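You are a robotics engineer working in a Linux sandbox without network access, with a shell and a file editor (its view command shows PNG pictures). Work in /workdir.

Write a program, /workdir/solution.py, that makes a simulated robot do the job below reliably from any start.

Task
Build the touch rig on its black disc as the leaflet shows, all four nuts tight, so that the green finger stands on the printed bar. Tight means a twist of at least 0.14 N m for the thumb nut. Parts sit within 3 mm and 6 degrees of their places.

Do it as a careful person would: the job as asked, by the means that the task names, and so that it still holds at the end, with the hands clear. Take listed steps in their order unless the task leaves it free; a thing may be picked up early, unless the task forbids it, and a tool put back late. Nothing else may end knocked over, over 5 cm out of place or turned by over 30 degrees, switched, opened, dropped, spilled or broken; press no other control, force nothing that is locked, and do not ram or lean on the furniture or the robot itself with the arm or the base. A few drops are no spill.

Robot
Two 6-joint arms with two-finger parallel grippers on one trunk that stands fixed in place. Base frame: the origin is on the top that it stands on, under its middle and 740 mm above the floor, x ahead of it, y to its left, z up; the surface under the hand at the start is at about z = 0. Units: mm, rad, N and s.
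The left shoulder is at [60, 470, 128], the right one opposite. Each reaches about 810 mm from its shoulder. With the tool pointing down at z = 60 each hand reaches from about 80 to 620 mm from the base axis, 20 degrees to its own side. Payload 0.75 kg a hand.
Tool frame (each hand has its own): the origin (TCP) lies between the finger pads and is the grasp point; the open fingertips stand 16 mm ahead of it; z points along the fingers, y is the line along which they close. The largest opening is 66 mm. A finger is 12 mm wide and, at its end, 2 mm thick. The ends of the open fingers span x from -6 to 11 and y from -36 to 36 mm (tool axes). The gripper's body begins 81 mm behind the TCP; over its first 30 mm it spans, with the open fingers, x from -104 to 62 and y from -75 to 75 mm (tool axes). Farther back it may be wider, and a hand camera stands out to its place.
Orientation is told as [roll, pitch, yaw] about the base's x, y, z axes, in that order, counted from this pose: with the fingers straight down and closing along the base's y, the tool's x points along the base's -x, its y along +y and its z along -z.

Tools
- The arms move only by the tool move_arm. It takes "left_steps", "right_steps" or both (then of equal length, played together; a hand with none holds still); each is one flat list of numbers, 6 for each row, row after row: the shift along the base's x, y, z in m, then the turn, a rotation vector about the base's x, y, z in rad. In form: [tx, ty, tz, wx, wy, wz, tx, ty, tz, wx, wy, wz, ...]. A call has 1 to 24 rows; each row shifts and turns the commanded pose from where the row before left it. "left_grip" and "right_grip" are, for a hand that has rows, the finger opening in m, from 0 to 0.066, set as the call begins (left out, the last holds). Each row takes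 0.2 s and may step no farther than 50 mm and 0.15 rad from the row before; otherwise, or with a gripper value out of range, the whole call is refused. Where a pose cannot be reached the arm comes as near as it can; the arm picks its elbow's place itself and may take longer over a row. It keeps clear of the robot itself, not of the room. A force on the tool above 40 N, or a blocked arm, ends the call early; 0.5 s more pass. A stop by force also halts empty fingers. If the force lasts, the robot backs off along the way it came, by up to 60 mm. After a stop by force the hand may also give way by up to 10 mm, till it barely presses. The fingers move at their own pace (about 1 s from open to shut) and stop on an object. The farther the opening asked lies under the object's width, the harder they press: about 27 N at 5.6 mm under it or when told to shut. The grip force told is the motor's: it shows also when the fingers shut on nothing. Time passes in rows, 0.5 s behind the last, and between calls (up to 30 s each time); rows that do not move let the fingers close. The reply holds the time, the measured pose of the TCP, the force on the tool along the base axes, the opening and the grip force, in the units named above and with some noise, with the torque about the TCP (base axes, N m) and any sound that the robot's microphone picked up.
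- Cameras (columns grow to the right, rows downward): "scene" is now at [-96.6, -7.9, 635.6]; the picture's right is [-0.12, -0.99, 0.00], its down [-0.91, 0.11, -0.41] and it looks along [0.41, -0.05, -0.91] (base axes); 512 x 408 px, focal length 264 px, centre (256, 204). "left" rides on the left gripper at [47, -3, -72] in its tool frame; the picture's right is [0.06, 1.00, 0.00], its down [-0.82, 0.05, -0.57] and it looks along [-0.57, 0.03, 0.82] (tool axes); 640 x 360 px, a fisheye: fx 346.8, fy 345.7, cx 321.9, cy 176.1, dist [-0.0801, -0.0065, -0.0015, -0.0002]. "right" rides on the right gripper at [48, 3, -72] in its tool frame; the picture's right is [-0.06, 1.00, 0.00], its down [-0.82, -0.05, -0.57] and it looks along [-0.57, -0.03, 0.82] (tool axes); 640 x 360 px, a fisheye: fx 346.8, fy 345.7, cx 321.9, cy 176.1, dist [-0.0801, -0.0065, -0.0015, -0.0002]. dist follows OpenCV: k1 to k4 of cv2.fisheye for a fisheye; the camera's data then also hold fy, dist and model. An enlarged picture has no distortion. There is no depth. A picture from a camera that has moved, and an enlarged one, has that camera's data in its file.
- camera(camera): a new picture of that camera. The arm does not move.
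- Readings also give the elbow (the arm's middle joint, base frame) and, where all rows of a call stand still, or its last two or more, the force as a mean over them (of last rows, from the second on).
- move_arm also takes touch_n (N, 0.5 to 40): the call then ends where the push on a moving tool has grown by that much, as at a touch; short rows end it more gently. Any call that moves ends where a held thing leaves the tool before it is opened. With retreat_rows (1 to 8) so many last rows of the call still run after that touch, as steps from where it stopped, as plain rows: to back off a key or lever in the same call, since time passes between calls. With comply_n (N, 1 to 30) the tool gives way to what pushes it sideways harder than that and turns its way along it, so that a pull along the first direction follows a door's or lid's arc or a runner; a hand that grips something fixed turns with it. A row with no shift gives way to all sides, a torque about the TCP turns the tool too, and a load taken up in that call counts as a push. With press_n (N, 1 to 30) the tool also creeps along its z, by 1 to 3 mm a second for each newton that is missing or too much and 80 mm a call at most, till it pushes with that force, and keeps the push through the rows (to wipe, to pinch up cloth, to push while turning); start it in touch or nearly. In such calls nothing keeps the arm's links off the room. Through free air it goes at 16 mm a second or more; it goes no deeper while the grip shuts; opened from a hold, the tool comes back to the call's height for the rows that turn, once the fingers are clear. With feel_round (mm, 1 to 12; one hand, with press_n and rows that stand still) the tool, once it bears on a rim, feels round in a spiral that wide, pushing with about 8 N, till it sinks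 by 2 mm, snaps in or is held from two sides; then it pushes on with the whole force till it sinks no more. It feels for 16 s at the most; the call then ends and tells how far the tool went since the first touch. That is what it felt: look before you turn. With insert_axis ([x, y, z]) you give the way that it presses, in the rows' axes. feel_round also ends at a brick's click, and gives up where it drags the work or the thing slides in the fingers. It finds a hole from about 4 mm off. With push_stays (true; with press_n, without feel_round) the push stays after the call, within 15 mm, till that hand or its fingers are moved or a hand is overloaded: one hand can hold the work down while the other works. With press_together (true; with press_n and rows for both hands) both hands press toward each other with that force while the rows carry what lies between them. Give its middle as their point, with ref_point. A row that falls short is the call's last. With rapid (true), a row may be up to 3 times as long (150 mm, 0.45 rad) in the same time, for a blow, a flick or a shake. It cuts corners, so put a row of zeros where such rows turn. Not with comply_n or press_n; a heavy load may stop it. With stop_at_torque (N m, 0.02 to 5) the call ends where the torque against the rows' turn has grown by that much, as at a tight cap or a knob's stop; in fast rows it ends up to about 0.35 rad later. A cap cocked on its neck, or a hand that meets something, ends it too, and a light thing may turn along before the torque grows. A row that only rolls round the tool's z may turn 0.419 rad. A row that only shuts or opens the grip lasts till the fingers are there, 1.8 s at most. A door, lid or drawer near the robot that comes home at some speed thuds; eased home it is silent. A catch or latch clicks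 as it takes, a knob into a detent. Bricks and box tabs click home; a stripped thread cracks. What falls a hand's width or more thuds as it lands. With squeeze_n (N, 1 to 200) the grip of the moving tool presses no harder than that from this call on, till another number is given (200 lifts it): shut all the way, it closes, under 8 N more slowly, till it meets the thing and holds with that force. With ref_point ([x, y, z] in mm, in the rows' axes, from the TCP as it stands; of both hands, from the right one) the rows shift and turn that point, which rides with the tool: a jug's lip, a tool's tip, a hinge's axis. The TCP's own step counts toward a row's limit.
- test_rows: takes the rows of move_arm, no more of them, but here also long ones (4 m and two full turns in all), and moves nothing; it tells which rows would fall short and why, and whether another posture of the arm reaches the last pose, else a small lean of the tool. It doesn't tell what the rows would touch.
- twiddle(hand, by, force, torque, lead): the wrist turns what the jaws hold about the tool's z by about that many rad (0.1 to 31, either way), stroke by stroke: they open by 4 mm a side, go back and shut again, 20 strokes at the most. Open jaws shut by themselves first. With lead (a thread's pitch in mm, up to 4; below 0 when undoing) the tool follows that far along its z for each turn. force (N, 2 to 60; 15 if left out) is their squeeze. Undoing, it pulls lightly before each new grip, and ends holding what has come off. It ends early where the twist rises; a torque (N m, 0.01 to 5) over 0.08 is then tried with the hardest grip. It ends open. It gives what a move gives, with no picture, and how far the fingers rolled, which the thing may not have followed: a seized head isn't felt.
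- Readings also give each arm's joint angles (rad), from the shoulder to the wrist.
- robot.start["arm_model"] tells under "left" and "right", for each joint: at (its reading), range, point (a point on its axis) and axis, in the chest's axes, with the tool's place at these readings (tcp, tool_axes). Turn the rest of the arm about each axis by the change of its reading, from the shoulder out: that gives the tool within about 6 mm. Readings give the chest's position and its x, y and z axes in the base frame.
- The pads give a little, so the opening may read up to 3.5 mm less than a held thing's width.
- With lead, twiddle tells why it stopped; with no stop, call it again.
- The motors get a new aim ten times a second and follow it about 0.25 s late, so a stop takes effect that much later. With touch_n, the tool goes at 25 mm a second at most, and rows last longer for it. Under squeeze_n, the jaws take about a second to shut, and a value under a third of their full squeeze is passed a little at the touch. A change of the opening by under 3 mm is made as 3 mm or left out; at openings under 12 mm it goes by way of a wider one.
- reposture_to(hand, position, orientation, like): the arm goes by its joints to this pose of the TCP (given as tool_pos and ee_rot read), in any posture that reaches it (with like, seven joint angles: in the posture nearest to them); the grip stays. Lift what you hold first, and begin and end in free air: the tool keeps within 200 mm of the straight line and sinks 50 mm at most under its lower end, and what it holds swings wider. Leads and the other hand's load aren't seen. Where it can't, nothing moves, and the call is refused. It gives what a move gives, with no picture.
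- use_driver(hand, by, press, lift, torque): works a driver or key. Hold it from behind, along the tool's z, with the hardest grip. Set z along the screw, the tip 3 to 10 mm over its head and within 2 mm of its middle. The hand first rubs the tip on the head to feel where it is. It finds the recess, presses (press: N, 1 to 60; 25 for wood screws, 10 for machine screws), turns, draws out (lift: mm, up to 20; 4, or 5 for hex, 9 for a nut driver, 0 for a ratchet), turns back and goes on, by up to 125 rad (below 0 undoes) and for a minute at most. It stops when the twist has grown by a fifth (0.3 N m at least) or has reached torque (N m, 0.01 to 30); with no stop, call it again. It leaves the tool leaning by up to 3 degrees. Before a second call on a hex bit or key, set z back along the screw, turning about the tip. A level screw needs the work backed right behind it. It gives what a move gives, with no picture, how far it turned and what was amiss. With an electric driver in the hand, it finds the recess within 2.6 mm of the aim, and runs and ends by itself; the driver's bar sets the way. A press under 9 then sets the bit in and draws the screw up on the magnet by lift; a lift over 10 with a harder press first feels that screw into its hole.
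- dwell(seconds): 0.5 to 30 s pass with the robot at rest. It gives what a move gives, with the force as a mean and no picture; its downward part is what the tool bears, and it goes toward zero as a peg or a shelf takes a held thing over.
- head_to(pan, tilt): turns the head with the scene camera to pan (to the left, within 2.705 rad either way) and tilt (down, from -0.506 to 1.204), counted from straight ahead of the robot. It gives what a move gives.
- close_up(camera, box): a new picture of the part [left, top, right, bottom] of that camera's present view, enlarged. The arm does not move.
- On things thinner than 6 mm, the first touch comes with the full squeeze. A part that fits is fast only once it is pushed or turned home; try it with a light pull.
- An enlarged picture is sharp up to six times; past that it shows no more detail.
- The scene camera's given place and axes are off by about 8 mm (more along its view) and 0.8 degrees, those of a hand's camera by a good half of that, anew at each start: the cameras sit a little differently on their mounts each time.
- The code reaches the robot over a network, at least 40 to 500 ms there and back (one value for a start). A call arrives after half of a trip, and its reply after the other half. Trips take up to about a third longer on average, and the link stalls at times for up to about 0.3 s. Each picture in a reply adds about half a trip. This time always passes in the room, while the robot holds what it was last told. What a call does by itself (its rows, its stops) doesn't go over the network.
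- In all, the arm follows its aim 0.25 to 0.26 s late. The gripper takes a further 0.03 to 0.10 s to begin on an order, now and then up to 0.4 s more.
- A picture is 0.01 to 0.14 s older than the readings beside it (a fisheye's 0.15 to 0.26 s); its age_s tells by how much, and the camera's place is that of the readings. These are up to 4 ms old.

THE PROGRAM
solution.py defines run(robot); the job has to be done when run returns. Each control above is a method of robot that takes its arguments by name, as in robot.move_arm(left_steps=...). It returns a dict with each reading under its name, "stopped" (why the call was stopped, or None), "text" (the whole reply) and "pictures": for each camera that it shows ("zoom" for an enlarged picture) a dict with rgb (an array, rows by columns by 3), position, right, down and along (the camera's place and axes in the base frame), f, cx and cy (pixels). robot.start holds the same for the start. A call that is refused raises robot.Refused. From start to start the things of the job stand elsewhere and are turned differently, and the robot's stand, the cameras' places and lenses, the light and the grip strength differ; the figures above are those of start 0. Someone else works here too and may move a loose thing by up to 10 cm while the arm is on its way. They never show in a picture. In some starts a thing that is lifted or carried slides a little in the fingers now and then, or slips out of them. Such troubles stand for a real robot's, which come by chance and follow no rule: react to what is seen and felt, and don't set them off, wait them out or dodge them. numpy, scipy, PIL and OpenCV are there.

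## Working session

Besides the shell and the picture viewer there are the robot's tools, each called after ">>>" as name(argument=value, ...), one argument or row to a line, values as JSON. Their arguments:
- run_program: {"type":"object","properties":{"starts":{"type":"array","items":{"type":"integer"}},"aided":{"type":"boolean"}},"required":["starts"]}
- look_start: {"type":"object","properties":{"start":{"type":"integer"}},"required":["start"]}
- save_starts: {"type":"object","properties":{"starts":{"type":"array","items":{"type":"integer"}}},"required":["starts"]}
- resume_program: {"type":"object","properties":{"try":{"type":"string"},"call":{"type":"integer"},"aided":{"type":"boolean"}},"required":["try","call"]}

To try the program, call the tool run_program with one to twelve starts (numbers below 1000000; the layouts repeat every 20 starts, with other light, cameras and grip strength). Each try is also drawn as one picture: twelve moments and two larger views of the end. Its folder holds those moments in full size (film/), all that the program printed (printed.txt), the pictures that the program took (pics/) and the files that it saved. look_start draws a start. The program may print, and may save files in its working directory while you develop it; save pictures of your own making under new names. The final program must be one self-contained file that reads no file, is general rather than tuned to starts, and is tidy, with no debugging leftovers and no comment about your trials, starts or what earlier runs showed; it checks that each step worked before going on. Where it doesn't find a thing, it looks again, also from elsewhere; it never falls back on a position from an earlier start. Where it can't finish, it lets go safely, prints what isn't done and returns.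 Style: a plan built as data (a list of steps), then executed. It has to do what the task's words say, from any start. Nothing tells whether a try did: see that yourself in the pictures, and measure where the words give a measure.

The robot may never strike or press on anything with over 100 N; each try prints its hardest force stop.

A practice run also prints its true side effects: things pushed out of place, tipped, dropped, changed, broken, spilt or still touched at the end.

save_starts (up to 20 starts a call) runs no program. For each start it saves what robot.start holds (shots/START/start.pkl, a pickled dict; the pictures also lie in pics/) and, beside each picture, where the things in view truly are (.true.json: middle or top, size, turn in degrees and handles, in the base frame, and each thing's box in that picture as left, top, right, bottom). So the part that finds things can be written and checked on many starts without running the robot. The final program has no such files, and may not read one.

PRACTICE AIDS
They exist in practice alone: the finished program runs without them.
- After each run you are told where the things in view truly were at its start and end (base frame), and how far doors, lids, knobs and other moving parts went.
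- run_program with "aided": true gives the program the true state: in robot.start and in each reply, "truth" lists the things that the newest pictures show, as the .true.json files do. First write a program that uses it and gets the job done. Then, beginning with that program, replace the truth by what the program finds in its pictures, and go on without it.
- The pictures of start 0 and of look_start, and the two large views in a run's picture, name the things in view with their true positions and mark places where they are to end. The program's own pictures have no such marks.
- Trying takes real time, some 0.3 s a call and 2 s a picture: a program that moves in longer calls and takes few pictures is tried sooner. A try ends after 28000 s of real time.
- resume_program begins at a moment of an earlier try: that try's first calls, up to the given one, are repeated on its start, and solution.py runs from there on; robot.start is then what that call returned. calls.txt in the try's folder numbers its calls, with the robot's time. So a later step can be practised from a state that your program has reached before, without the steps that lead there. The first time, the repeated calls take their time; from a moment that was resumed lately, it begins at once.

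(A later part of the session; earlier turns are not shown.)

```bash
cd /workdir && cat solution.py && cat tools/kin.py && cat tools/he.py && cat tools/mont.py
```

```text
import numpy as np
from scipy.spatial.transform import Rotation as Rot
DOWN=np.diag([-1.,1,-1])
def rv(w): return Rot.from_rotvec(w).as_matrix()
def lg(R): return Rot.from_matrix(R).as_rotvec()
def ortho(R):
    u,s,vt=np.linalg.svd(R); return u@vt
JI=[0,1,3,4,5,6]
class Kin:
    def __init__(s,start,h):
        m=start['arm_model'][h]; c=np.array([0,0,128.])
        s.at=np.array(m['at'])[JI]; s.pt=np.array(m['point'])[JI]+c
        s.ax=np.array(m['axis'])[JI]; s.ax/=np.linalg.norm(s.ax,axis=1)[:,None]
        s.p=np.array(m['tcp'])+c; s.R=ortho(np.array(m['tool_axes']).T)
    def fk(s,q):
        R=np.eye(3);t=np.zeros(3);A=[];P=[]
        for a,p,d in zip(s.ax,s.pt,q-s.at):
            A.append(R@a);P.append(R@p+t)
            Q=rv(a*d); t=t+R@(p-Q@p); R=R@Q
        p=R@s.p+t; A=np.array(A)
        return R@s.R,p,np.vstack([np.cross(A,p-np.array(P)).T,A.T])
    def ik(s,R,p,q):
        q=np.array(q,float)
        for i in range(30):
            R0,p0,J=s.fk(q); e=np.r_[p-p0,lg(R@R0.T)]
            d=np.linalg.solve(J,e); q+=d/max(1,np.abs(d).max()/0.3)
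            if np.abs(d).max()<1e-7: break
        return q
def pose(r,h): return Rot.from_euler('xyz',r[h+'_ee_rot']).as_matrix()@DOWN,np.array(r[h+'_tool_pos'])
def joints(r,h): return np.array(r[h+'_joint angles'])[JI]
def fuse(K,r,h):
    q=joints(r,h); R,p=pose(r,h); R0,p0,J=K.fk(q)
    w=np.r_[[1/0.1]*3,[1/0.0012]*3]
    A=np.vstack([J*w[:,None],np.eye(6)/0.0006]); b=np.r_[np.r_[p-p0,lg(R@R0.T)]*w,np.zeros(6)]
    return q+np.linalg.lstsq(A,b,rcond=None)[0]
import pickle
LOG=[]
def run(robot):
    st={'r':robot.start}
    def call(name, tag='', **k):
        r=getattr(robot,name)(**k)
        if 'time_s' in r and 'left_tool_pos' in r: st['r']=r
        LOG.append((name,k,r,tag)); return r
    H=('left','right')
    K={h:Kin(robot.start,h) for h in H}
    C={h:pose(robot.start,h) for h in H}
    def to(h,p,yaw=0,pitch=0,**k):
        R=rv([0,0,np.radians(yaw)])@rv([0,np.radians(pitch),0])@DOWN
        d=np.array(p)-C[h][1]; w=lg(R@C[h][0].T)
        n=int(max(1,np.ceil(np.linalg.norm(d)/35),np.ceil(np.linalg.norm(w)/0.14)))
        r=call('move_arm',**{h+'_steps':(list(d/n/1000)+list(w/n))*n+[0]*6},**k); C[h]=(R,np.array(p,float))
        print(h,p,yaw,r[h+'_tool_pos'],r[h+'_ee_rot'],r['stopped'],[x for x in r if x not in robot.start and 'allow' not in x])
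    def pic(h,tag,box=[160,0,480,180]): call('close_up',tag,camera=h,box=box)
    h='left'
    for p,y in (([214,-42,130],0),([200,-42,90],90),([200,-42,90],-90),([240,-42,75],0),([232,2,75],0)):
        to(h,p,y); pic(h,'disc')
    pic(h,'disc',[260,20,380,140])
    to(h,[200,100,150])
    for p,y in (([150,210,170],0),([90,255,70],0),([95,165,60],0),([183,245,90],90),([183,245,90],-90),([190,220,90],0),([215,149,75],0),([190,125,75],-90)):
        to(h,p,y); pic(h,'A')
    to(h,[250,200,150]); to(h,[420,220,100]); 
    for g in (0.066,0.04,0.02,0.0):
        call('move_arm',left_steps=[0]*6,left_grip=g); pic(h,'finger',[130,30,510,270])
    pic(h,'finger',[260,70,380,190])
    to(h,[300,350,200],left_grip=0.066)
    h='right'
    to(h,[300,-250,220])
    for p,y in (([175,-260,190],0),([260,-230,75],0),([175,-244,90],0),([175,-230,90],90),([95,-235,90],90),([95,-235,90],0),([110,-330,110],0),([103,-354,70],0),([110,-330,170],0),([215,-354,160],0),([280,-366,165],0),([215,-300,150],90)):
        to(h,p,y); pic(h,'B')
    for p,y in (([214,-42,130],0),([200,-42,90],90),([200,-42,90],-90)):
        to(h,p,y); pic(h,'disc')
    pickle.dump(LOG,open('log.pkl','wb'))
import numpy as np
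from scipy.spatial.transform import Rotation as Rot
DOWN=np.diag([-1.,1,-1])
def rv(w): return Rot.from_rotvec(w).as_matrix()
def lg(R): return Rot.from_matrix(R).as_rotvec()
def ortho(R):
    u,s,vt=np.linalg.svd(R); return u@vt
JI=[0,1,3,4,5,6]
class Kin:
    def __init__(s,start,h):
        m=start['arm_model'][h]; c=np.array([0,0,128.])
        s.at=np.array(m['at'])[JI]; s.pt=np.array(m['point'])[JI]+c
        s.ax=np.array(m['axis'])[JI]; s.ax/=np.linalg.norm(s.ax,axis=1)[:,None]
        s.p=np.array(m['tcp'])+c; s.R=ortho(np.array(m['tool_axes']).T)
    def fk(s,q):
        R=np.eye(3);t=np.zeros(3);A=[];P=[]
        for a,p,d in zip(s.ax,s.pt,q-s.at):
            A.append(R@a);P.append(R@p+t)
            Q=rv(a*d); t=t+R@(p-Q@p); R=R@Q
        p=R@s.p+t; A=np.array(A)
        return R@s.R,p,np.vstack([np.cross(A,p-np.array(P)).T,A.T])
    def ik(s,R,p,q):
        q=np.array(q,float)
        for i in range(30):
            R0,p0,J=s.fk(q); e=np.r_[p-p0,lg(R@R0.T)]
            d=np.linalg.solve(J,e); q+=d/max(1,np.abs(d).max()/0.3)
            if np.abs(d).max()<1e-7: break
        return q
def pose(r,h): return Rot.from_euler('xyz',r[h+'_ee_rot']).as_matrix()@DOWN,np.array(r[h+'_tool_pos'])
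def joints(r,h): return np.array(r[h+'_joint angles'])[JI]
def fuse(K,r,h):
    q=joints(r,h); R,p=pose(r,h); R0,p0,J=K.fk(q)
    w=np.r_[[1/0.1]*3,[1/0.0012]*3]
    A=np.vstack([J*w[:,None],np.eye(6)/0.0006]); b=np.r_[np.r_[p-p0,lg(R@R0.T)]*w,np.zeros(6)]
    return q+np.linalg.lstsq(A,b,rcond=None)[0]
exec(open('tools/ba.py').read().split("if __name__")[0])
import kin
from scipy.optimize import least_squares
VV=pickle.load(open('views2.pkl','rb')); S=pickle.load(open('shots/0/start.pkl','rb'))
for h in ('left','right'):
    K=kin.Kin(S,h); O=[]; Ms=[]
    for d in VV:
        if d['hand']!=h: continue
        v=View(d['pic']); T=d['pose'].copy()
        if d['tag']=='disc': c=np.array([214,-42,10]); T[:3,3]=c+(T[:3,3]-c)*1.0086
        q=kin.fuse(K,d['read'],h); Ms.append(inv(frame(*K.fk(q)[:2]))@v.pose); O.append([q,T,d['tag'],v.pose])
    M0=np.mean(Ms,0); M0=frame(M0[:3,:3],M0[:3,3]); print(h,'mount',M0[:3,3],np.round(M0[:3,:3].T.ravel(),4).tolist(),'scatter',np.std([gap(m,M0) for m in Ms],0)*[1,1,1,1e3,1e3,1e3])
    for o in O: T=o[3]@inv(M0); o[0]=K.ik(T[:3,:3],T[:3,3],o[0])
    def res(x,flex=True):
        r=[]
        for q,T,tag,_ in O:
            R,p,J=K.fk(q); com=R@[x[21],0,-100]
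            lev=(J[2]+np.cross(J[3:].T,com)[:,2])/500
            Tm=frame(*K.fk(q+x[:6]*DEG-lev*x[15:21]*DEG)[:2])@about(M0[:3,3],np.r_[x[6:9],x[9:12]*DEG])@M0
            if tag!='disc': T=about(W[tag][:3,3],np.r_[x[12:14],0,0,0,x[14]*DEG])@T
            r.append(gap(T,Tm)*[1,1,1,150,150,150])
        return np.r_[np.ravel(r)/.3,x/np.r_[[2]*6,[8]*3,[.3]*3,.7,.7,.5,[2]*6,30]]
    s=least_squares(res,np.r_[np.zeros(21),5]); x=s.x
    print('dq',x[:6],'mount',x[6:12],'tray',x[12:15],'flex',x[15:]); print(np.round(s.fun[:-22].reshape(-1,6).T*.3,1))
import sys
from PIL import Image, ImageDraw
def mont(files, out, cols=3, scale=1.0):
    ims=[Image.open(f).convert('RGB') for f in files]
    ims=[i.resize((int(i.width*scale),int(i.height*scale)),Image.LANCZOS) for i in ims]
    w=max(i.width for i in ims); h=max(i.height for i in ims)
    rows=(len(ims)+cols-1)//cols
    M=Image.new('RGB',(w*cols,h*rows))
    d=ImageDraw.Draw(M)
    for k,i in enumerate(ims):
        M.paste(i,((k%cols)*w,(k//cols)*h))
        d.text(((k%cols)*w+3,(k//cols)*h+3),files[k].split('/')[-1],fill=(255,0,0))
    M.save(out)
if __name__=='__main__':
    mont(sys.argv[4:], sys.argv[1], int(sys.argv[2]), float(sys.argv[3]))
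```

View /workdir/start0/pics/000_scene.png

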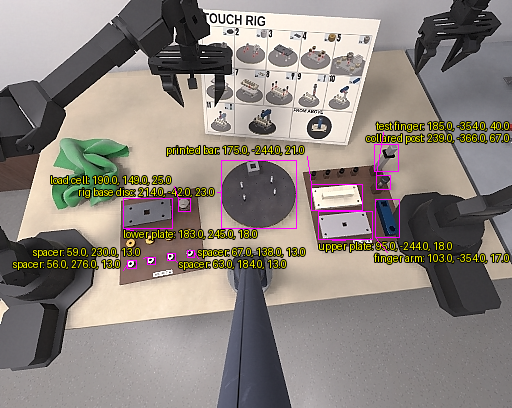

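```bash
cd /workdir && ls runs/008_start0/pics | tr '\n' ' ' && ls runs/003_start0/pics | tr '\n' ' ' && cat dims.json && cat tools/dims.py tools/ba.py tools/ba2.py && python3 tools/mont.py /tmp/m1.png 4 0.6 $(ls runs/008_start0/pics/*zoom.png | head -16) && python3 tools/mont.py /tmp/m2.png 4 0.6 $(ls runs/008_start0/pics/*zoom.png | tail -16)
```

```text
000_left.json 000_left.png 000_right.json 000_right.png 000_scene.json 000_scene.png 002_zoom.json 002_zoom.png 005_zoom.json 005_zoom.png 008_zoom.json 008_zoom.png 010_zoom.json 010_zoom.png 013_zoom.json 013_zoom.png 014_zoom.json 014_zoom.png 017_zoom.json 017_zoom.png 020_zoom.json 020_zoom.png 022_zoom.json 022_zoom.png 025_zoom.json 025_zoom.png 028_zoom.json 028_zoom.png 030_zoom.json 030_zoom.png 033_zoom.json 033_zoom.png 035_zoom.json 035_zoom.png 040_zoom.json 040_zoom.png 042_zoom.json 042_zoom.png 045_zoom.json 045_zoom.png 047_zoom.json 047_zoom.png 048_zoom.json 048_zoom.png 053_zoom.json 053_zoom.png 055_zoom.json 055_zoom.png 058_zoom.json 058_zoom.png 060_zoom.json 060_zoom.png 063_zoom.json 063_zoom.png 065_zoom.json 065_zoom.png 068_zoom.json 068_zoom.png 070_zoom.json 070_zoom.png 072_zoom.json 072_zoom.png 074_zoom.json 074_zoom.png 077_zoom.json 077_zoom.png 080_zoom.json 080_zoom.png 082_zoom.json 082_zoom.png 085_zoom.json 085_zoom.png 088_zoom.json 088_zoom.png 000_left.json 000_left.png 000_right.json 000_right.png 000_scene.json 000_scene.png 003_scene.json 003_scene.png 004_zoom.json 004_zoom.png 005_zoom.json 005_zoom.png 006_zoom.json 006_zoom.png 007_zoom.json 007_zoom.png 008_zoom.json 008_zoom.png 009_zoom.json 009_zoom.png 010_zoom.json 010_zoom.png 011_zoom.json 011_zoom.png 012_zoom.json 012_zoom.png 013_zoom.json 013_zoom.png 015_zoom.json 015_zoom.png 016_zoom.json 016_zoom.png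 017_zoom.json 017_zoom.png 019_zoom.json 019_zoom.png 020_zoom.json 020_zoom.png {"dz": 10, "dr": 98.56232974568518, "sx": 17.85973910386672, "sy": 39.661192225412556, "st": 44.9289084567133, "sr": 3.001276798622662, "sr2": 1.9743302956235642, "sc": 1.6329202039580464, "sb": 23.48498967898297, "kx": 65.397675117232, "kh": 14.896840709157097, "kt": 34.50398054062916, "ki": 7.1767874291755485, "ax": -57.70439667438882, "ay": -23.870376328990048, "ahx": 111.29560334724968, "ahy": 95.54065565175509, "spr": 7.317957072367218, "sph": 3.5540116167871925, "nr": 9.857053369617926, "nh": 3.17699963193476, "lpx": 28.96833357024446, "lpy": 59.93023662560651, "lh": 3.5030373156306496, "lsx": 17.99720880942062, "lsy": 40.00983260455879, "lq": 6.823638969867346, "lcr": 13.080095567547438, "lct": 35.68636921861467, "lcb": 19.735951366740885, "lcp": 5.043054769709026, "lcp2": 3.793071994685759, "lhh": 11.163931573326925, "lht": 17.74526452464019, "bx": 57.91772663601878, "by": -38.12172239269937, "bhx": 109.73790189824975, "bhy": 109.54365060548014, "uh": 2.9173765188823233, "ux": 20.005162583721237, "uy": 51.95819674797819, "uq": 5.22216531540862, "bt": 17.152695013327616, "bh": 2.810705550286875, "rx": 5.941476273823963, "ry": 39.740083220488714, "pr": 5.885162232347926, "pt": 35.13045360266554, "pb": 24.959340693195525, "phh": 6.892508430120468, "pht": 23.387924048128838, "qh": 7.021831885594443, "qh2": 5.4816692952838855, "qc0": 95.14090171528103, "qc1": 95.14420150456526, "qhh": 11.43284794176341, "qht": 30.541471218721508, "fq": 7.191572309654505, "fqx": 33.18304063020389, "fr": 7.340030242633719, "frx": -32.910533429869524, "fx": 7.955612927150177, "tr": 9.929994827078385, "tb": 60.73577790641549, "tsr": 6.845183533024014, "thh": 11.211199433771512, "tht": 32.79943602327424, "thi":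 7.355054100085669, "apy": 12.451553906371318, "apx": 45.901857887786825, "sp_t": 18.97412450123932, "n_t": 20.13463651168377, "q_t": 126.02867195752249, "t_t": 71.49938908072879, "lc_t": 41.45561983336062, "r_t": 35.29715506833415, "f_t": 26.60644146664804}D0=dict(dz=10,dr=100,sx=18,sy=42,st=46,sr=3.5,sr2=2.2,sc=1.3,sb=22,kx=72,kh=15,kt=40,ki=8.5,
 ax=-58,ay=-27,ahx=102,ahy=95,spr=7.5,sph=3.8,nr=9.8,nh=3.4,lpx=29,lpy=60,lh=3.6,lsx=18,lsy=42,lq=6.5,lcr=13,lct=36,lcb=18,lcp=5,lcp2=4,lhh=11,lht=17,
 bx=54,by=-32,bhx=112,bhy=102,uh=3,ux=21,uy=51,uq=5.5,bt=21,bh=3,rx=6,ry=40,pr=6,pt=36.5,pb=24.5,phh=8,pht=24,
 qh=7.5,qh2=6,qc0=96,qc1=102,qhh=12,qht=32,fq=8,fqx=33,fr=8,frx=-33,fx=8,tr=10,tb=61,tsr=7,thh=12,tht=32,thi=8,apy=12.5,apx=46,sp_t=19,n_t=20,q_t=126,t_t=73,lc_t=42,r_t=36,f_t=27)
def box(hx,hy,z0,z1,x=0,y=0): return ('box',x,y,z0,z1,hx,hy)
def rod(r,z0,z1,x=0,y=0): return ('rod',x,y,z0,z1,r,r)
def ring(r,z,x=0,y=0): return ('ring',x,y,z,z,r,r)
def square(h,z,x=0,y=0): return ('square',x,y,z,z,h,h)
Q=[(1,1),(1,-1),(-1,1),(-1,-1)]
def models(D):
    globals().update(D)
    disc=[rod(dr,0,dz),box(kh,kh,dz,kt,kx),square(ki,kt,kx)]
    for a,b in Q: disc+=[rod(sr,sb,st-sc,a*sx,b*sy),ring(sr2,st,a*sx,b*sy)]
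    A=[box(ahx,ahy,0,7,ax,ay),box(lpx,lpy,15,21),square(lq,21),rod(lcr,lcb,lct,0,-96),box(lcp,lcp,lct,lc_t-1,0,-96),square(lcp2,lc_t,0,-96),box(lhh,lhh,7,lht,0,-96)]
    for a,b in Q: A+=[ring(lh,21,a*lsx,b*lsy)]
    for y in (41,-5,-51,-97): A+=[rod(spr,7,sp_t,-124,y),ring(sph,sp_t,-124,y),rod(nr,7,n_t,-74,y),ring(nh,n_t,-74,y)]
    B=[box(bhx,bhy,0,7,bx,by),box(29,60,15,21),square(uq,21),box(29,60,7,bt,80),box(rx,ry,bt,r_t,80),
       box(qh,qh,qht,q_t-1.5,144,-122),square(qh2,q_t,144,-122),box(12,12,qc0,qc1,144,-122),box(qhh,qhh,7,qht,144,-122),
       box(apx,apy,7,f_t,fx,-110),square(fq,f_t,fx+fqx,-110),ring(fr,f_t,fx+frx,-110),rod(tr,tb,t_t,90,-110),rod(tsr,tht,tb,90,-110),box(thh,thh,7,tht,90,-110),square(thi,tht,90,-110)]
    for a,b in Q: B+=[ring(uh,21,a*ux,b*uy),ring(bh,bt,80+a*ux,b*uy)]
    for y in (50,12,-26,-64): B+=[rod(pr,pb,pt,146,y),box(phh,phh,7,pht,146,y)]
    return dict(disc=disc,A=A,B=B)
import pickle,sys,time; sys.path.insert(0,'tools')
SOLID=('box','rod')
exec(open('src/a_geometry.py').read()+open('src/c_vision.py').read())
import dims
np.set_printoptions(precision=2,suppress=True,linewidth=200)
RINGS=np.array([[i*25,j*25,10] for i in range(-3,4) for j in range(-3,4) if np.hypot(i,j)*25<85],float)
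W=dict(disc=at(214,-42,0,6*DEG),A=at(183,245,0,4.6*DEG),B=at(95,-244,0,0))
def draw(v,out,name=None):
    im=cv2.resize(v.rgb,None,fx=1.5,fy=1.5,interpolation=cv2.INTER_CUBIC)
    for u in v.project(out[0]): cv2.circle(im,tuple((((u+.5)*1.5-.5)*16).astype(int).tolist()),16,(0,255,0),-1,cv2.LINE_AA,4)
    return im
if __name__=='__main__':
  L=pickle.load(open('runs/008_start0/log.pkl','rb')); M=dims.models(dims.D0); V=[]
  for n,k,r,tag in L:
    if n=='move_arm': last=r
    if tag not in W: continue
    t0=time.time(); v=View(r['pictures']['zoom']); v.given=v.pose.copy(); v.tag=tag; v.hand=k['camera']; v.read=last
    B=[(M[tag],W[tag])]; piv=np.array(last[v.hand+'_tool_pos'])
    if v.f>1000: v.pose=V[-1].pose
    else:
      best=None
      for m in v.search(v.outline(B,pixels=14),piv,lattice((2,2,5),30,30,15),np.arange(-6,7,2)*DEG,2.5,3):
        v.pose=inv(m)@v.given
        for reach in (20,10,5):
            marks=v.ring_marks(W[tag],[],3) if tag=='disc' else None
            m,c=v.fit(v.outline(B),piv,[10]*3+[.05]*3,reach,marks=marks); v.pose=inv(m)@v.pose
        s=v.support(v.outline(B))
        if best is None or s>best[0]: best=(s,v.pose)
      v.pose=best[1]
    g=gap(v.pose,v.given)
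    print(len(V),tag,v.hand,'%.2f'%best[0],g[:3],g[3:]/DEG,'%.1f'%(time.time()-t0)); v.maps={}; V.append(v)
    cv2.imwrite(f'/tmp/v{len(V)-1:02d}.png',draw(v,v.outline(B))[...,::-1])
  pickle.dump([dict(pic=dict(rgb=v.rgb,f=v.f,cx=v.centre[0],cy=v.centre[1],right=v.given[:3,0],down=v.given[:3,1],along=v.given[:3,2],position=v.given[:3,3]),pose=v.pose,tag=v.tag,hand=v.hand,read=v.read) for v in V],open('views.pkl','wb'))
exec(open('tools/ba.py').read().split("if __name__")[0])
VV=pickle.load(open('views.pkl','rb')); V=[]
for d in VV:
    v=View(d['pic']); v.given=v.pose.copy(); v.pose=d['pose']; v.tag=d['tag']; v.hand=d['hand']; v.read=d['read']; V.append(v)
    if v.f<1000:
        polys={'left':[[(0,408),(135,374),(145,430),(60,640),(0,640)],[(485,393),(640,450),(640,640),(530,640),(468,445)]],'right':[[(0,392),(125,372),(142,432),(45,640),(0,640)],[(530,345),(640,362),(640,640),(620,640),(518,410)]]}[v.hand]
        cv2.fillPoly(v.blocked,[np.array(p) for p in polys],1)
from scipy.optimize import least_squares
init={0:([0,8,1],[2.8,-1.2,-2.3]),1:([0,0,0],[2.8,-.5,-2.5]),2:([8,8,3],[2.2,-1,-2.5]),3:([-1,8,1],[2.8,-1.2,-2.5]),4:([-1,8,1],[2.8,-1.2,-2.5]),5:([-1,8,1],[2.8,-1.2,-2.5])}
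dims.D0['dr']=99.5
for i,v in enumerate(V):
    if v.tag!='disc': continue
    if i in init: v.pose=about(v.given[:3,3],np.r_[init[i][0],np.array(init[i][1])*DEG])@v.given
    else:
        v.pose=about(v.given[:3,3],np.r_[0,0,-5,np.array([1,1.2,3])*DEG])@v.given
        v.pose=inv(v.search(v.outline([([dims.ring(99.5,10)],W['disc'])]),v.pose[:3,3],lattice(1.5,25,25,0),slack=3)[0])@v.pose
    if i==5: v.pose=V[4].pose
    else:
      for reach in (8,3,1):
        X,U=v.ring_marks(W['disc'],[],reach); piv=v.pose[:3,3]
        s=least_squares(lambda x:(v.project(moved(about(piv,x),X))-U).ravel(),np.zeros(6),loss='soft_l1',f_scale=.3); v.pose=inv(about(piv,s.x))@v.pose
    g=gap(v.pose,v.given); print(i,len(X),'%.2f'%s.fun.std(),g[:3],g[3:]/DEG); VV[i]['pose']=v.pose
def tri(obs):
    s=least_squares(lambda x:np.concatenate([V[i].project(moved(W['disc'],x))-u for i,u in obs]),[0,0,40.]); return s.x,s.fun.std()
print(tri([(0,np.array([357,188])/.9),(4,np.array([143,127])/.75)]),tri([(0,np.array([357,302])/.9),(4,np.array([178,289])/.75)]))
print(moved(inv(W['disc']),V[0].on_level(np.array([[220,384],[294,378],[298,440],[229,445]])/.9,40)))
print(moved(inv(W['A']),V[6].on_level(np.array([[701-576,385],[1038-576,355],[1086-576,0]])/.9,7)))
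print(moved(inv(W['B']),V[22].on_level(np.array([[728-576,588-576],[747-576,1028-576]])/.9,7)),moved(inv(W['B']),V[14].on_level(np.array([[430,966-576]])/.9,7)))
pickle.dump(VV,open('views.pkl','wb'))
```

View /tmp/m1.png

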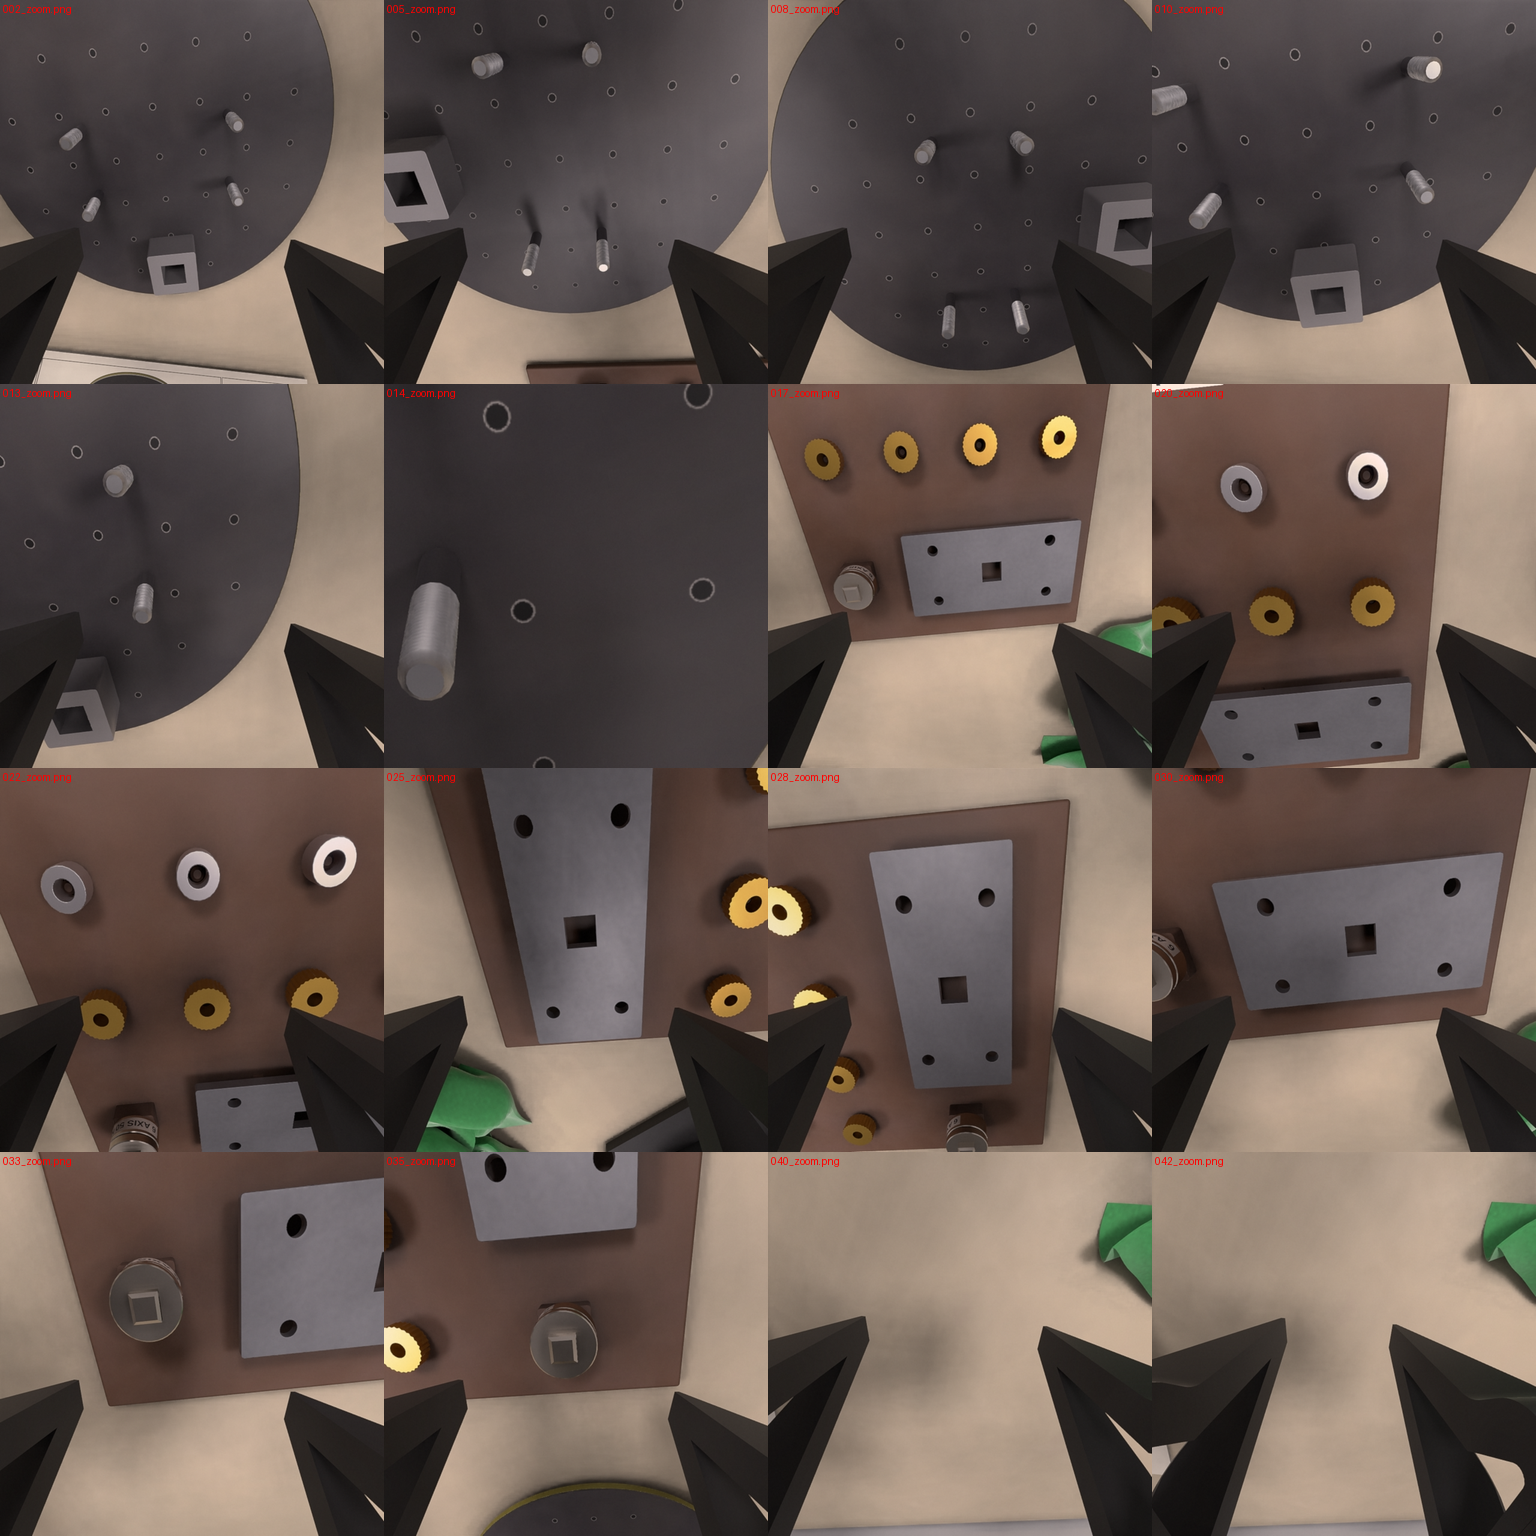

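View /tmp/m2.png

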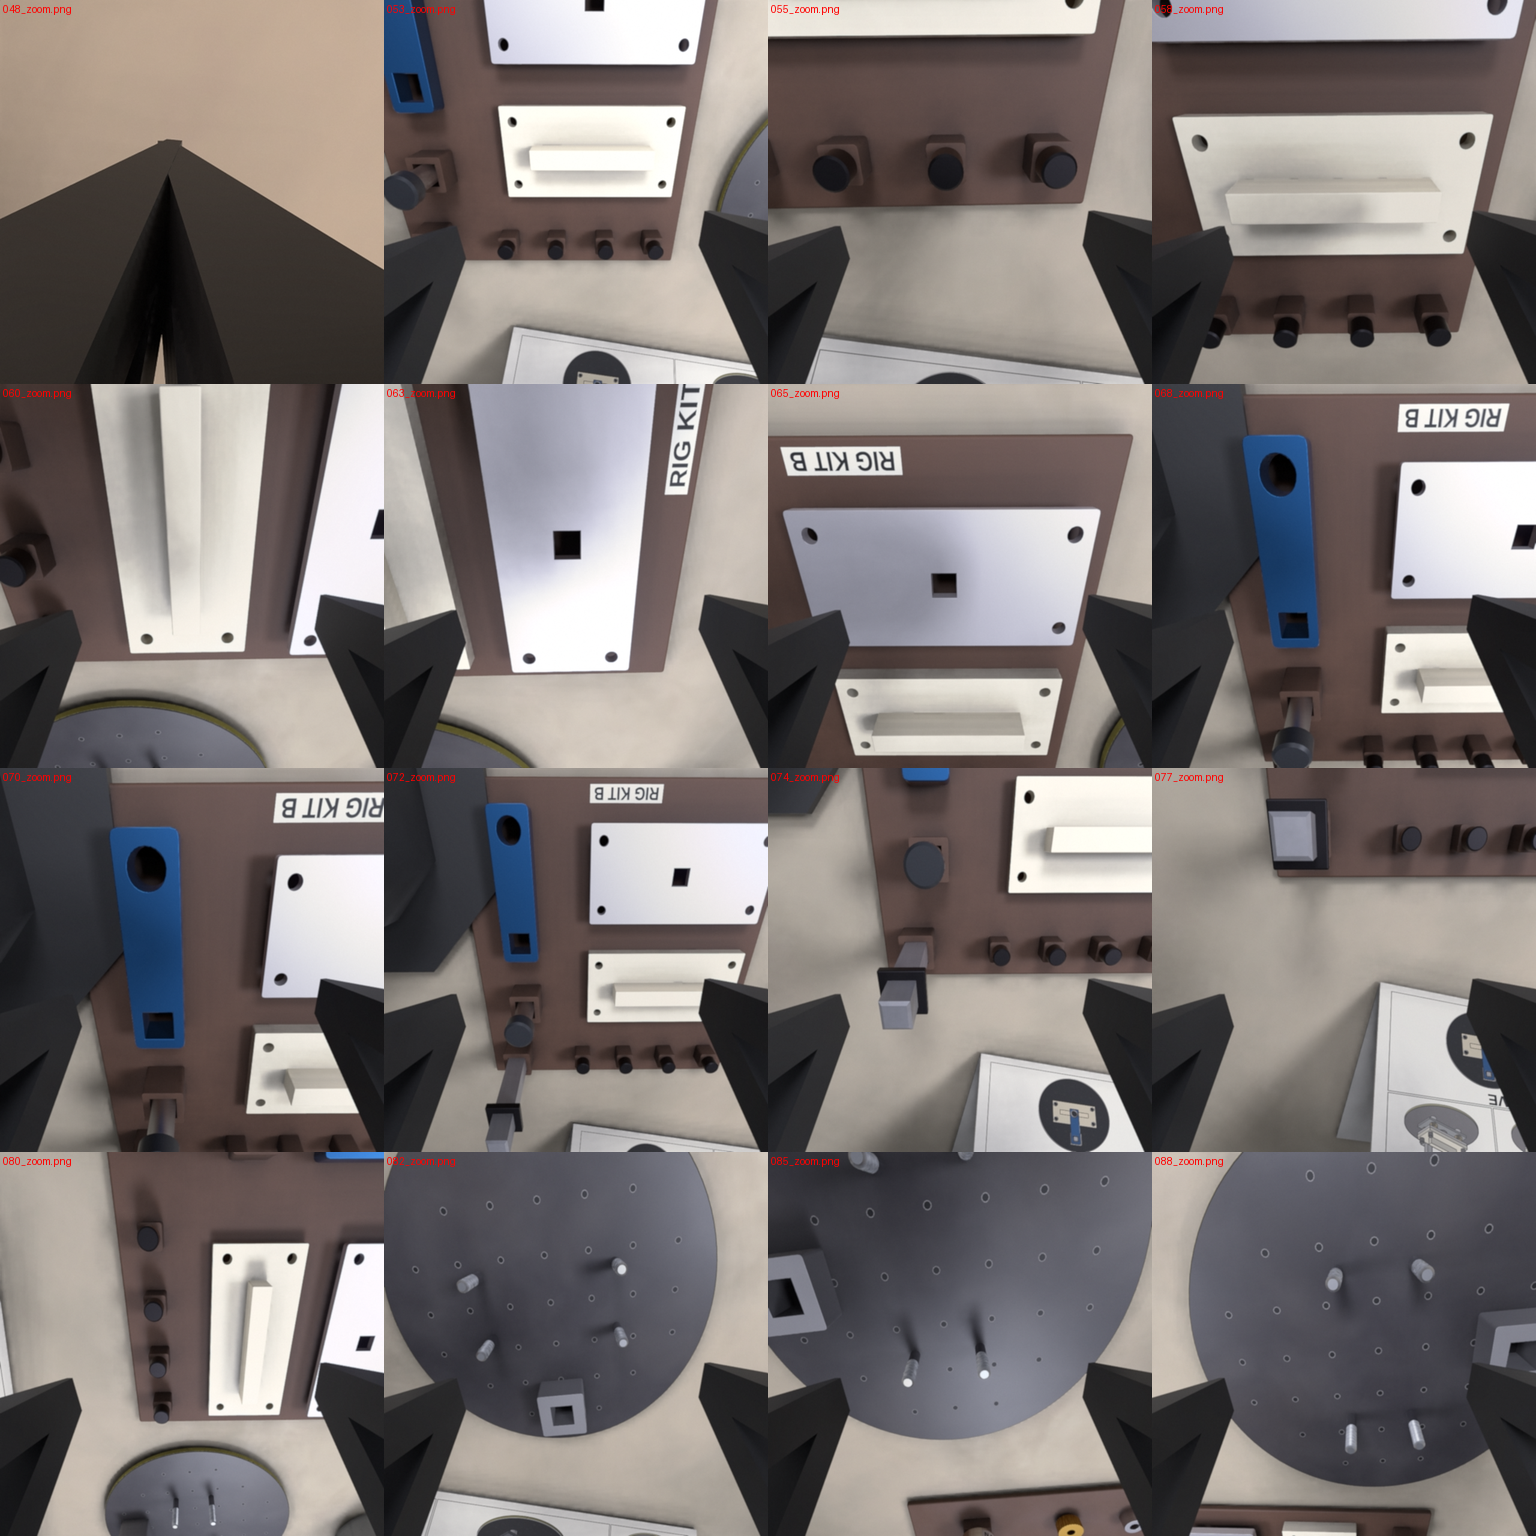

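```bash
cd /workdir && python3 tools/mont.py /tmp/m1.png 3 1.0 $(ls runs/003_start0/pics/*zoom.png | head -9) && python3 -c "
import json,pickle
t=json.load(open('shots/0/pics/000_scene.true.json'))
print(json.dumps(t)[:2500])
S=pickle.load(open('shots/0/start.pkl','rb'))
print(S['arm_model'])
print([k for k in S])
"; cat tools/ba3.py | head -40
```

```text
{"time_s": 0.0, "things": [{"name": "rig base disc", "centre": [214.0, -42.0, 23.0], "size": [200.0, 200.0, 46.0], "yaw": -84.0, "tilt": 0, "foot_top_z": [0.0, 46.0], "box": [221, 160, 296, 228]}, {"name": "spacer", "centre": [56.0, 276.0, 13.0], "size": [15.0, 15.0, 12.0], "yaw": -85.0, "tilt": 0, "foot_top_z": [7.0, 19.0], "box": [127, 260, 136, 268]}, {"name": "spacer", "centre": [59.0, 230.0, 13.0], "size": [15.0, 15.0, 12.0], "yaw": -85.0, "tilt": 0, "foot_top_z": [7.0, 19.0], "box": [147, 257, 155, 264]}, {"name": "spacer", "centre": [63.0, 184.0, 13.0], "size": [15.0, 15.0, 12.0], "yaw": -85.0, "tilt": 0, "foot_top_z": [7.0, 19.0], "box": [167, 253, 175, 260]}, {"name": "spacer", "centre": [67.0, 138.0, 13.0], "size": [15.0, 15.0, 12.0], "yaw": -85.0, "tilt": 0, "foot_top_z": [7.0, 19.0], "box": [187, 250, 194, 257]}, {"name": "lower plate", "centre": [183.0, 245.0, 18.0], "size": [120.0, 58.0, 6.0], "yaw": -85.0, "tilt": 0, "foot_top_z": [15.0, 21.0], "box": [123, 198, 172, 228]}, {"name": "load cell", "centre": [190.0, 149.0, 25.0], "size": [26.0, 26.0, 34.0], "yaw": -85.0, "tilt": 0, "foot_top_z": [8.0, 42.0], "box": [178, 198, 190, 211]}, {"name": "upper plate", "centre": [95.0, -244.0, 18.0], "size": [120.0, 58.0, 6.0], "yaw": -90.0, "tilt": 0, "foot_top_z": [15.0, 21.0], "box": [318, 211, 372, 239]}, {"name": "printed bar", "centre": [175.0, -244.0, 21.0], "size": [120.0, 58.0, 29.0], "yaw": -90.0, "tilt":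 0, "foot_top_z": [7.0, 36.0], "box": [311, 184, 362, 210]}, {"name": "locating pin", "centre": [241.0, -194.0, 22.0], "size": [12.0, 12.0, 28.0], "yaw": -90.0, "tilt": 0, "foot_top_z": [9.0, 36.0]}, {"name": "locating pin", "centre": [241.0, -232.0, 22.0], "size": [12.0, 12.0, 28.0], "yaw": -90.0, "tilt": 0, "foot_top_z": [9.0, 36.0]}, {"name": "locating pin", "centre": [241.0, -270.0, 22.0], "size": [12.0, 12.0, 28.0], "yaw": -90.0, "tilt": 0, "foot_top_z": [9.0, 36.0]}, {"name": "locating pin", "centre": [241.0, -308.0, 22.0], "size": [12.0, 12.0, 28.0], "yaw": -90.0, "tilt": 0, "foot_top_z": [9.0, 36.0]}, {"name": "collared post", "centre": [239.0, -366.0, 67.0], "size": [24.0, 24.0, 119.0], "yaw": -90.0, "tilt": 0, "foot_top_z": [7.0, 126.0], "box": [374, 144, 398, 171]}, {"name": "finger arm", "centre": [103.0, -354.0, 17.0], "size": [25.0, 92.0, 20.0], "yaw": -90.0, "tilt": 0, "foot_top_z": [7.0, 27.0], "box": [375, 199, 399, 237]}, {"name": "test finger", "centre": [185.0, -354.0, 40.0], "size": [20.0, 20.0, 66.0], "yaw": -90.0, "tilt
{'left': {'at': [0.95016, 0.52447, 0.0, 0.86202, 0.00052, 1.76889, 0.94911], 'range': [[-3.05433, 3.05433], [-1.81514, 1.22173], [0.0, 0.0], [0.03491, 3.10669], [-3.05433, 3.05433], [-1.8326, 2.19911], [-3.05433, 3.05433]], 'point': [[60.0, 470.0, -48.0], [60.0, 470.0, 0.0], [60.0, 470.0, 0.0], [177.3, 305.8, 229.9], [291.7, 145.9, 266.5], [348.9, 65.9, 284.8], [348.0, 67.1, 180.1]], 'axis': [[0.0, 0.0, -1.0], [0.8135, 0.5815, 0.0], [0.0, 0.0, 0.0], [0.8135, 0.5815, 0.0], [-0.5717, 0.7998, -0.1832], [0.8136, 0.5814, -0.0006], [0.0085, -0.0109, 0.9999]], 'slides': [False, False, False, False, False, False, False], 'tcp': [347.2, 68.1, 85.1], 'tool_axes': [[-1.0, 0.0003, 0.0077], [0.0004, 0.9999, 0.0109], [-0.0077, 0.0109, -0.9999]]},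 'right': {'at': [-0.00122, -0.06946, 0.0, 1.71897, -0.00192, 1.50151, -0.00436], 'range': [[-3.05433, 3.05433], [-1.81514, 1.22173], [0.0, 0.0], [0.03491, 3.10669], [-3.05433, 3.05433], [-1.8326, 2.19911], [-3.05433, 3.05433]], 'point': [[60.0, -470.0, -48.0], [60.0, -470.0, 0.0], [60.0, -470.0, 0.0], [98.6, -470.0, 303.4], [298.0, -470.3, 287.7], [397.6, -470.4, 279.8], [396.7, -470.6, 175.1]], 'axis': [[0.0, 0.0, 1.0], [0.0013, 1.0, 0.0], [0.0, 0.0, 0.0], [0.0013, 1.0, 0.0], [0.9969, -0.0013, -0.0787], [0.0011, 1.0, -0.002], [-0.0095, -0.002, -1.0]], 'slides': [False, False, False, False, False, False, False], 'tcp': [395.8, -470.8, 80.1], 'tool_axes': [[-1.0, -0.0025, 0.0087], [-0.0025, 1.0, -0.002], [-0.0087, -0.002, -1.0]]}}
['stopped', 'text', 'time_s', 'left_tool_pos', 'left_ee_rot', 'left_force', 'left_ft_torque', 'left_gripper_width', 'left_grip_force', 'left_joint angles', 'left_elbow', 'right_tool_pos', 'right_ee_rot', 'right_force', 'right_ft_torque', 'right_gripper_width', 'right_grip_force', 'right_joint angles', 'right_elbow', 'chest position', 'chest axes', 'head pan, tilt', 'pictures', 'arm_model']
exec(open('tools/ba2.py').read().split("from scipy.optimize")[0])
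import json
D=dict(dims.D0); D.update(sx=18,sy=40,kx=62.5,dr=99.5,lsy=40,ax=-58,ahx=111,ay=-24,ahy=95,bx=57,bhx=109,by=-37,bhy=109,ux=20,uy=50,phh=7.5,thh=11,qc0=92,qc1=97,fq=7.5,qh=7)
KEYS=dict(disc='dr sx sy st sr sr2 sc sb kx kh kt ki'.split(),
 A='ax ay ahx ahy spr sph nr nh lh lsx lsy lq lcr lct lcb lcp lcp2 lhh lht sp_t n_t lc_t lpx lpy'.split(),
 B='bx by bhx bhy uh ux uy uq bt bh rx ry pr pt pb phh pht qh qh2 qc0 qc1 qhh qht fq fqx fr frx fx tr tb tsr thh tht thi apx apy q_t t_t r_t f_t'.split())
W['A']=at(183,245,0,4.6*DEG)
for tag in ('disc','A','B'):
    VS=[v for v in V if v.tag==tag]; keys=KEYS[tag]; base=dict(D)
    for reach,scale in [(16,5),(14,4),(12,3),(10,2.5),(8,2),(8,1.5),(6,1.2),(6,1),(5,.8),(5,.7),(4,.6),(4,.6)]:
        model=dims.models(D)[tag]; dM=[]
        for k in keys:
            E=dict(D); E[k]+=1e-3; dM.append(dims.models(E)[tag])
        n=len(keys); N=n+6*len(VS); H=np.zeros((N,N)); b=np.zeros(N)
        for vi,v in enumerate(VS):
            eye=moved(inv(W[tag]),v.pose[:3,3]); piv=v.pose[:3,3]; sl=np.r_[np.arange(n),n+6*vi+np.arange(6)]
            for pi,piece in enumerate(model):
                step=6.003*norm(eye-[piece[1],piece[2],piece[4]])/v.f
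                p,d=edge_points(piece,eye,step); P=moved(W[tag],p); T=d@W[tag][:3,:3].T
                keep=v.shows(P,5)&~hidden_by(model,p,eye,-.05)
                if keep.sum()==0: continue
                px=v.project(P[keep]); nr=v.normals(P[keep],T[keep]); J=np.zeros((keep.sum(),n+6))
                for ki,m in enumerate(dM):
                    if m[pi]!=piece:
                        p2=edge_points(m[pi],eye,step)[0]
                        if len(p2)==len(p): J[:,ki]=((v.project(moved(W[tag],p2[keep]))-px)*nr).sum(1)/1e-3
                J[:,n:]=np.einsum('nk,nkj->nj',nr,v.rates(P[keep],piv))
                pl,su=v.edges_near(px,nr,reach); lk=su**2/(1+(pl/(1.5*scale))**2)**2; k=np.arange(len(px)),lk.argmax(1)
                w=lk[k]/scale**2; H[np.ix_(sl,sl)]+=(J.T*w)@J; b[sl]+=J.T@(w*pl[k])
            if tag=='disc':
                X,U=v.ring_marks(W[tag],[],1); J=v.rates(X,piv).reshape(-1,6); s=sl[n:]
                H[np.ix_(s,s)]+=50*J.T@J; b[s]+=50*J.T@(U-v.project(X)).ravel()
        H[np.arange(n),np.arange(n)]+=.05; b[:n]+=.05*np.array([base[k]-D[k] for k in keys]); H+=np.eye(N)*1e-3
        x=np.linalg.solve(H,b); sd=np.sqrt(np.diag(np.linalg.inv(H)))
        for k,dx in zip(keys,x): D[k]+=dx
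        for vi,v in enumerate(VS): v.pose=inv(about(v.pose[:3,3],x[n+6*vi:n+6*vi+6]))@v.pose
    print(tag,' '.join('%s=%.2f(%.2f)'%(k,D[k],s) for k,s in zip(keys,sd)))
    B=[(dims.models(D)[tag],W[tag])]
    print(' '.join('%.2f'%v.support(v.outline(B)) for v in VS))
    for v in VS: cv2.imwrite(f'/tmp/v{V.index(v):02d}.png',draw(v,v.outline(B))[...,::-1])
```

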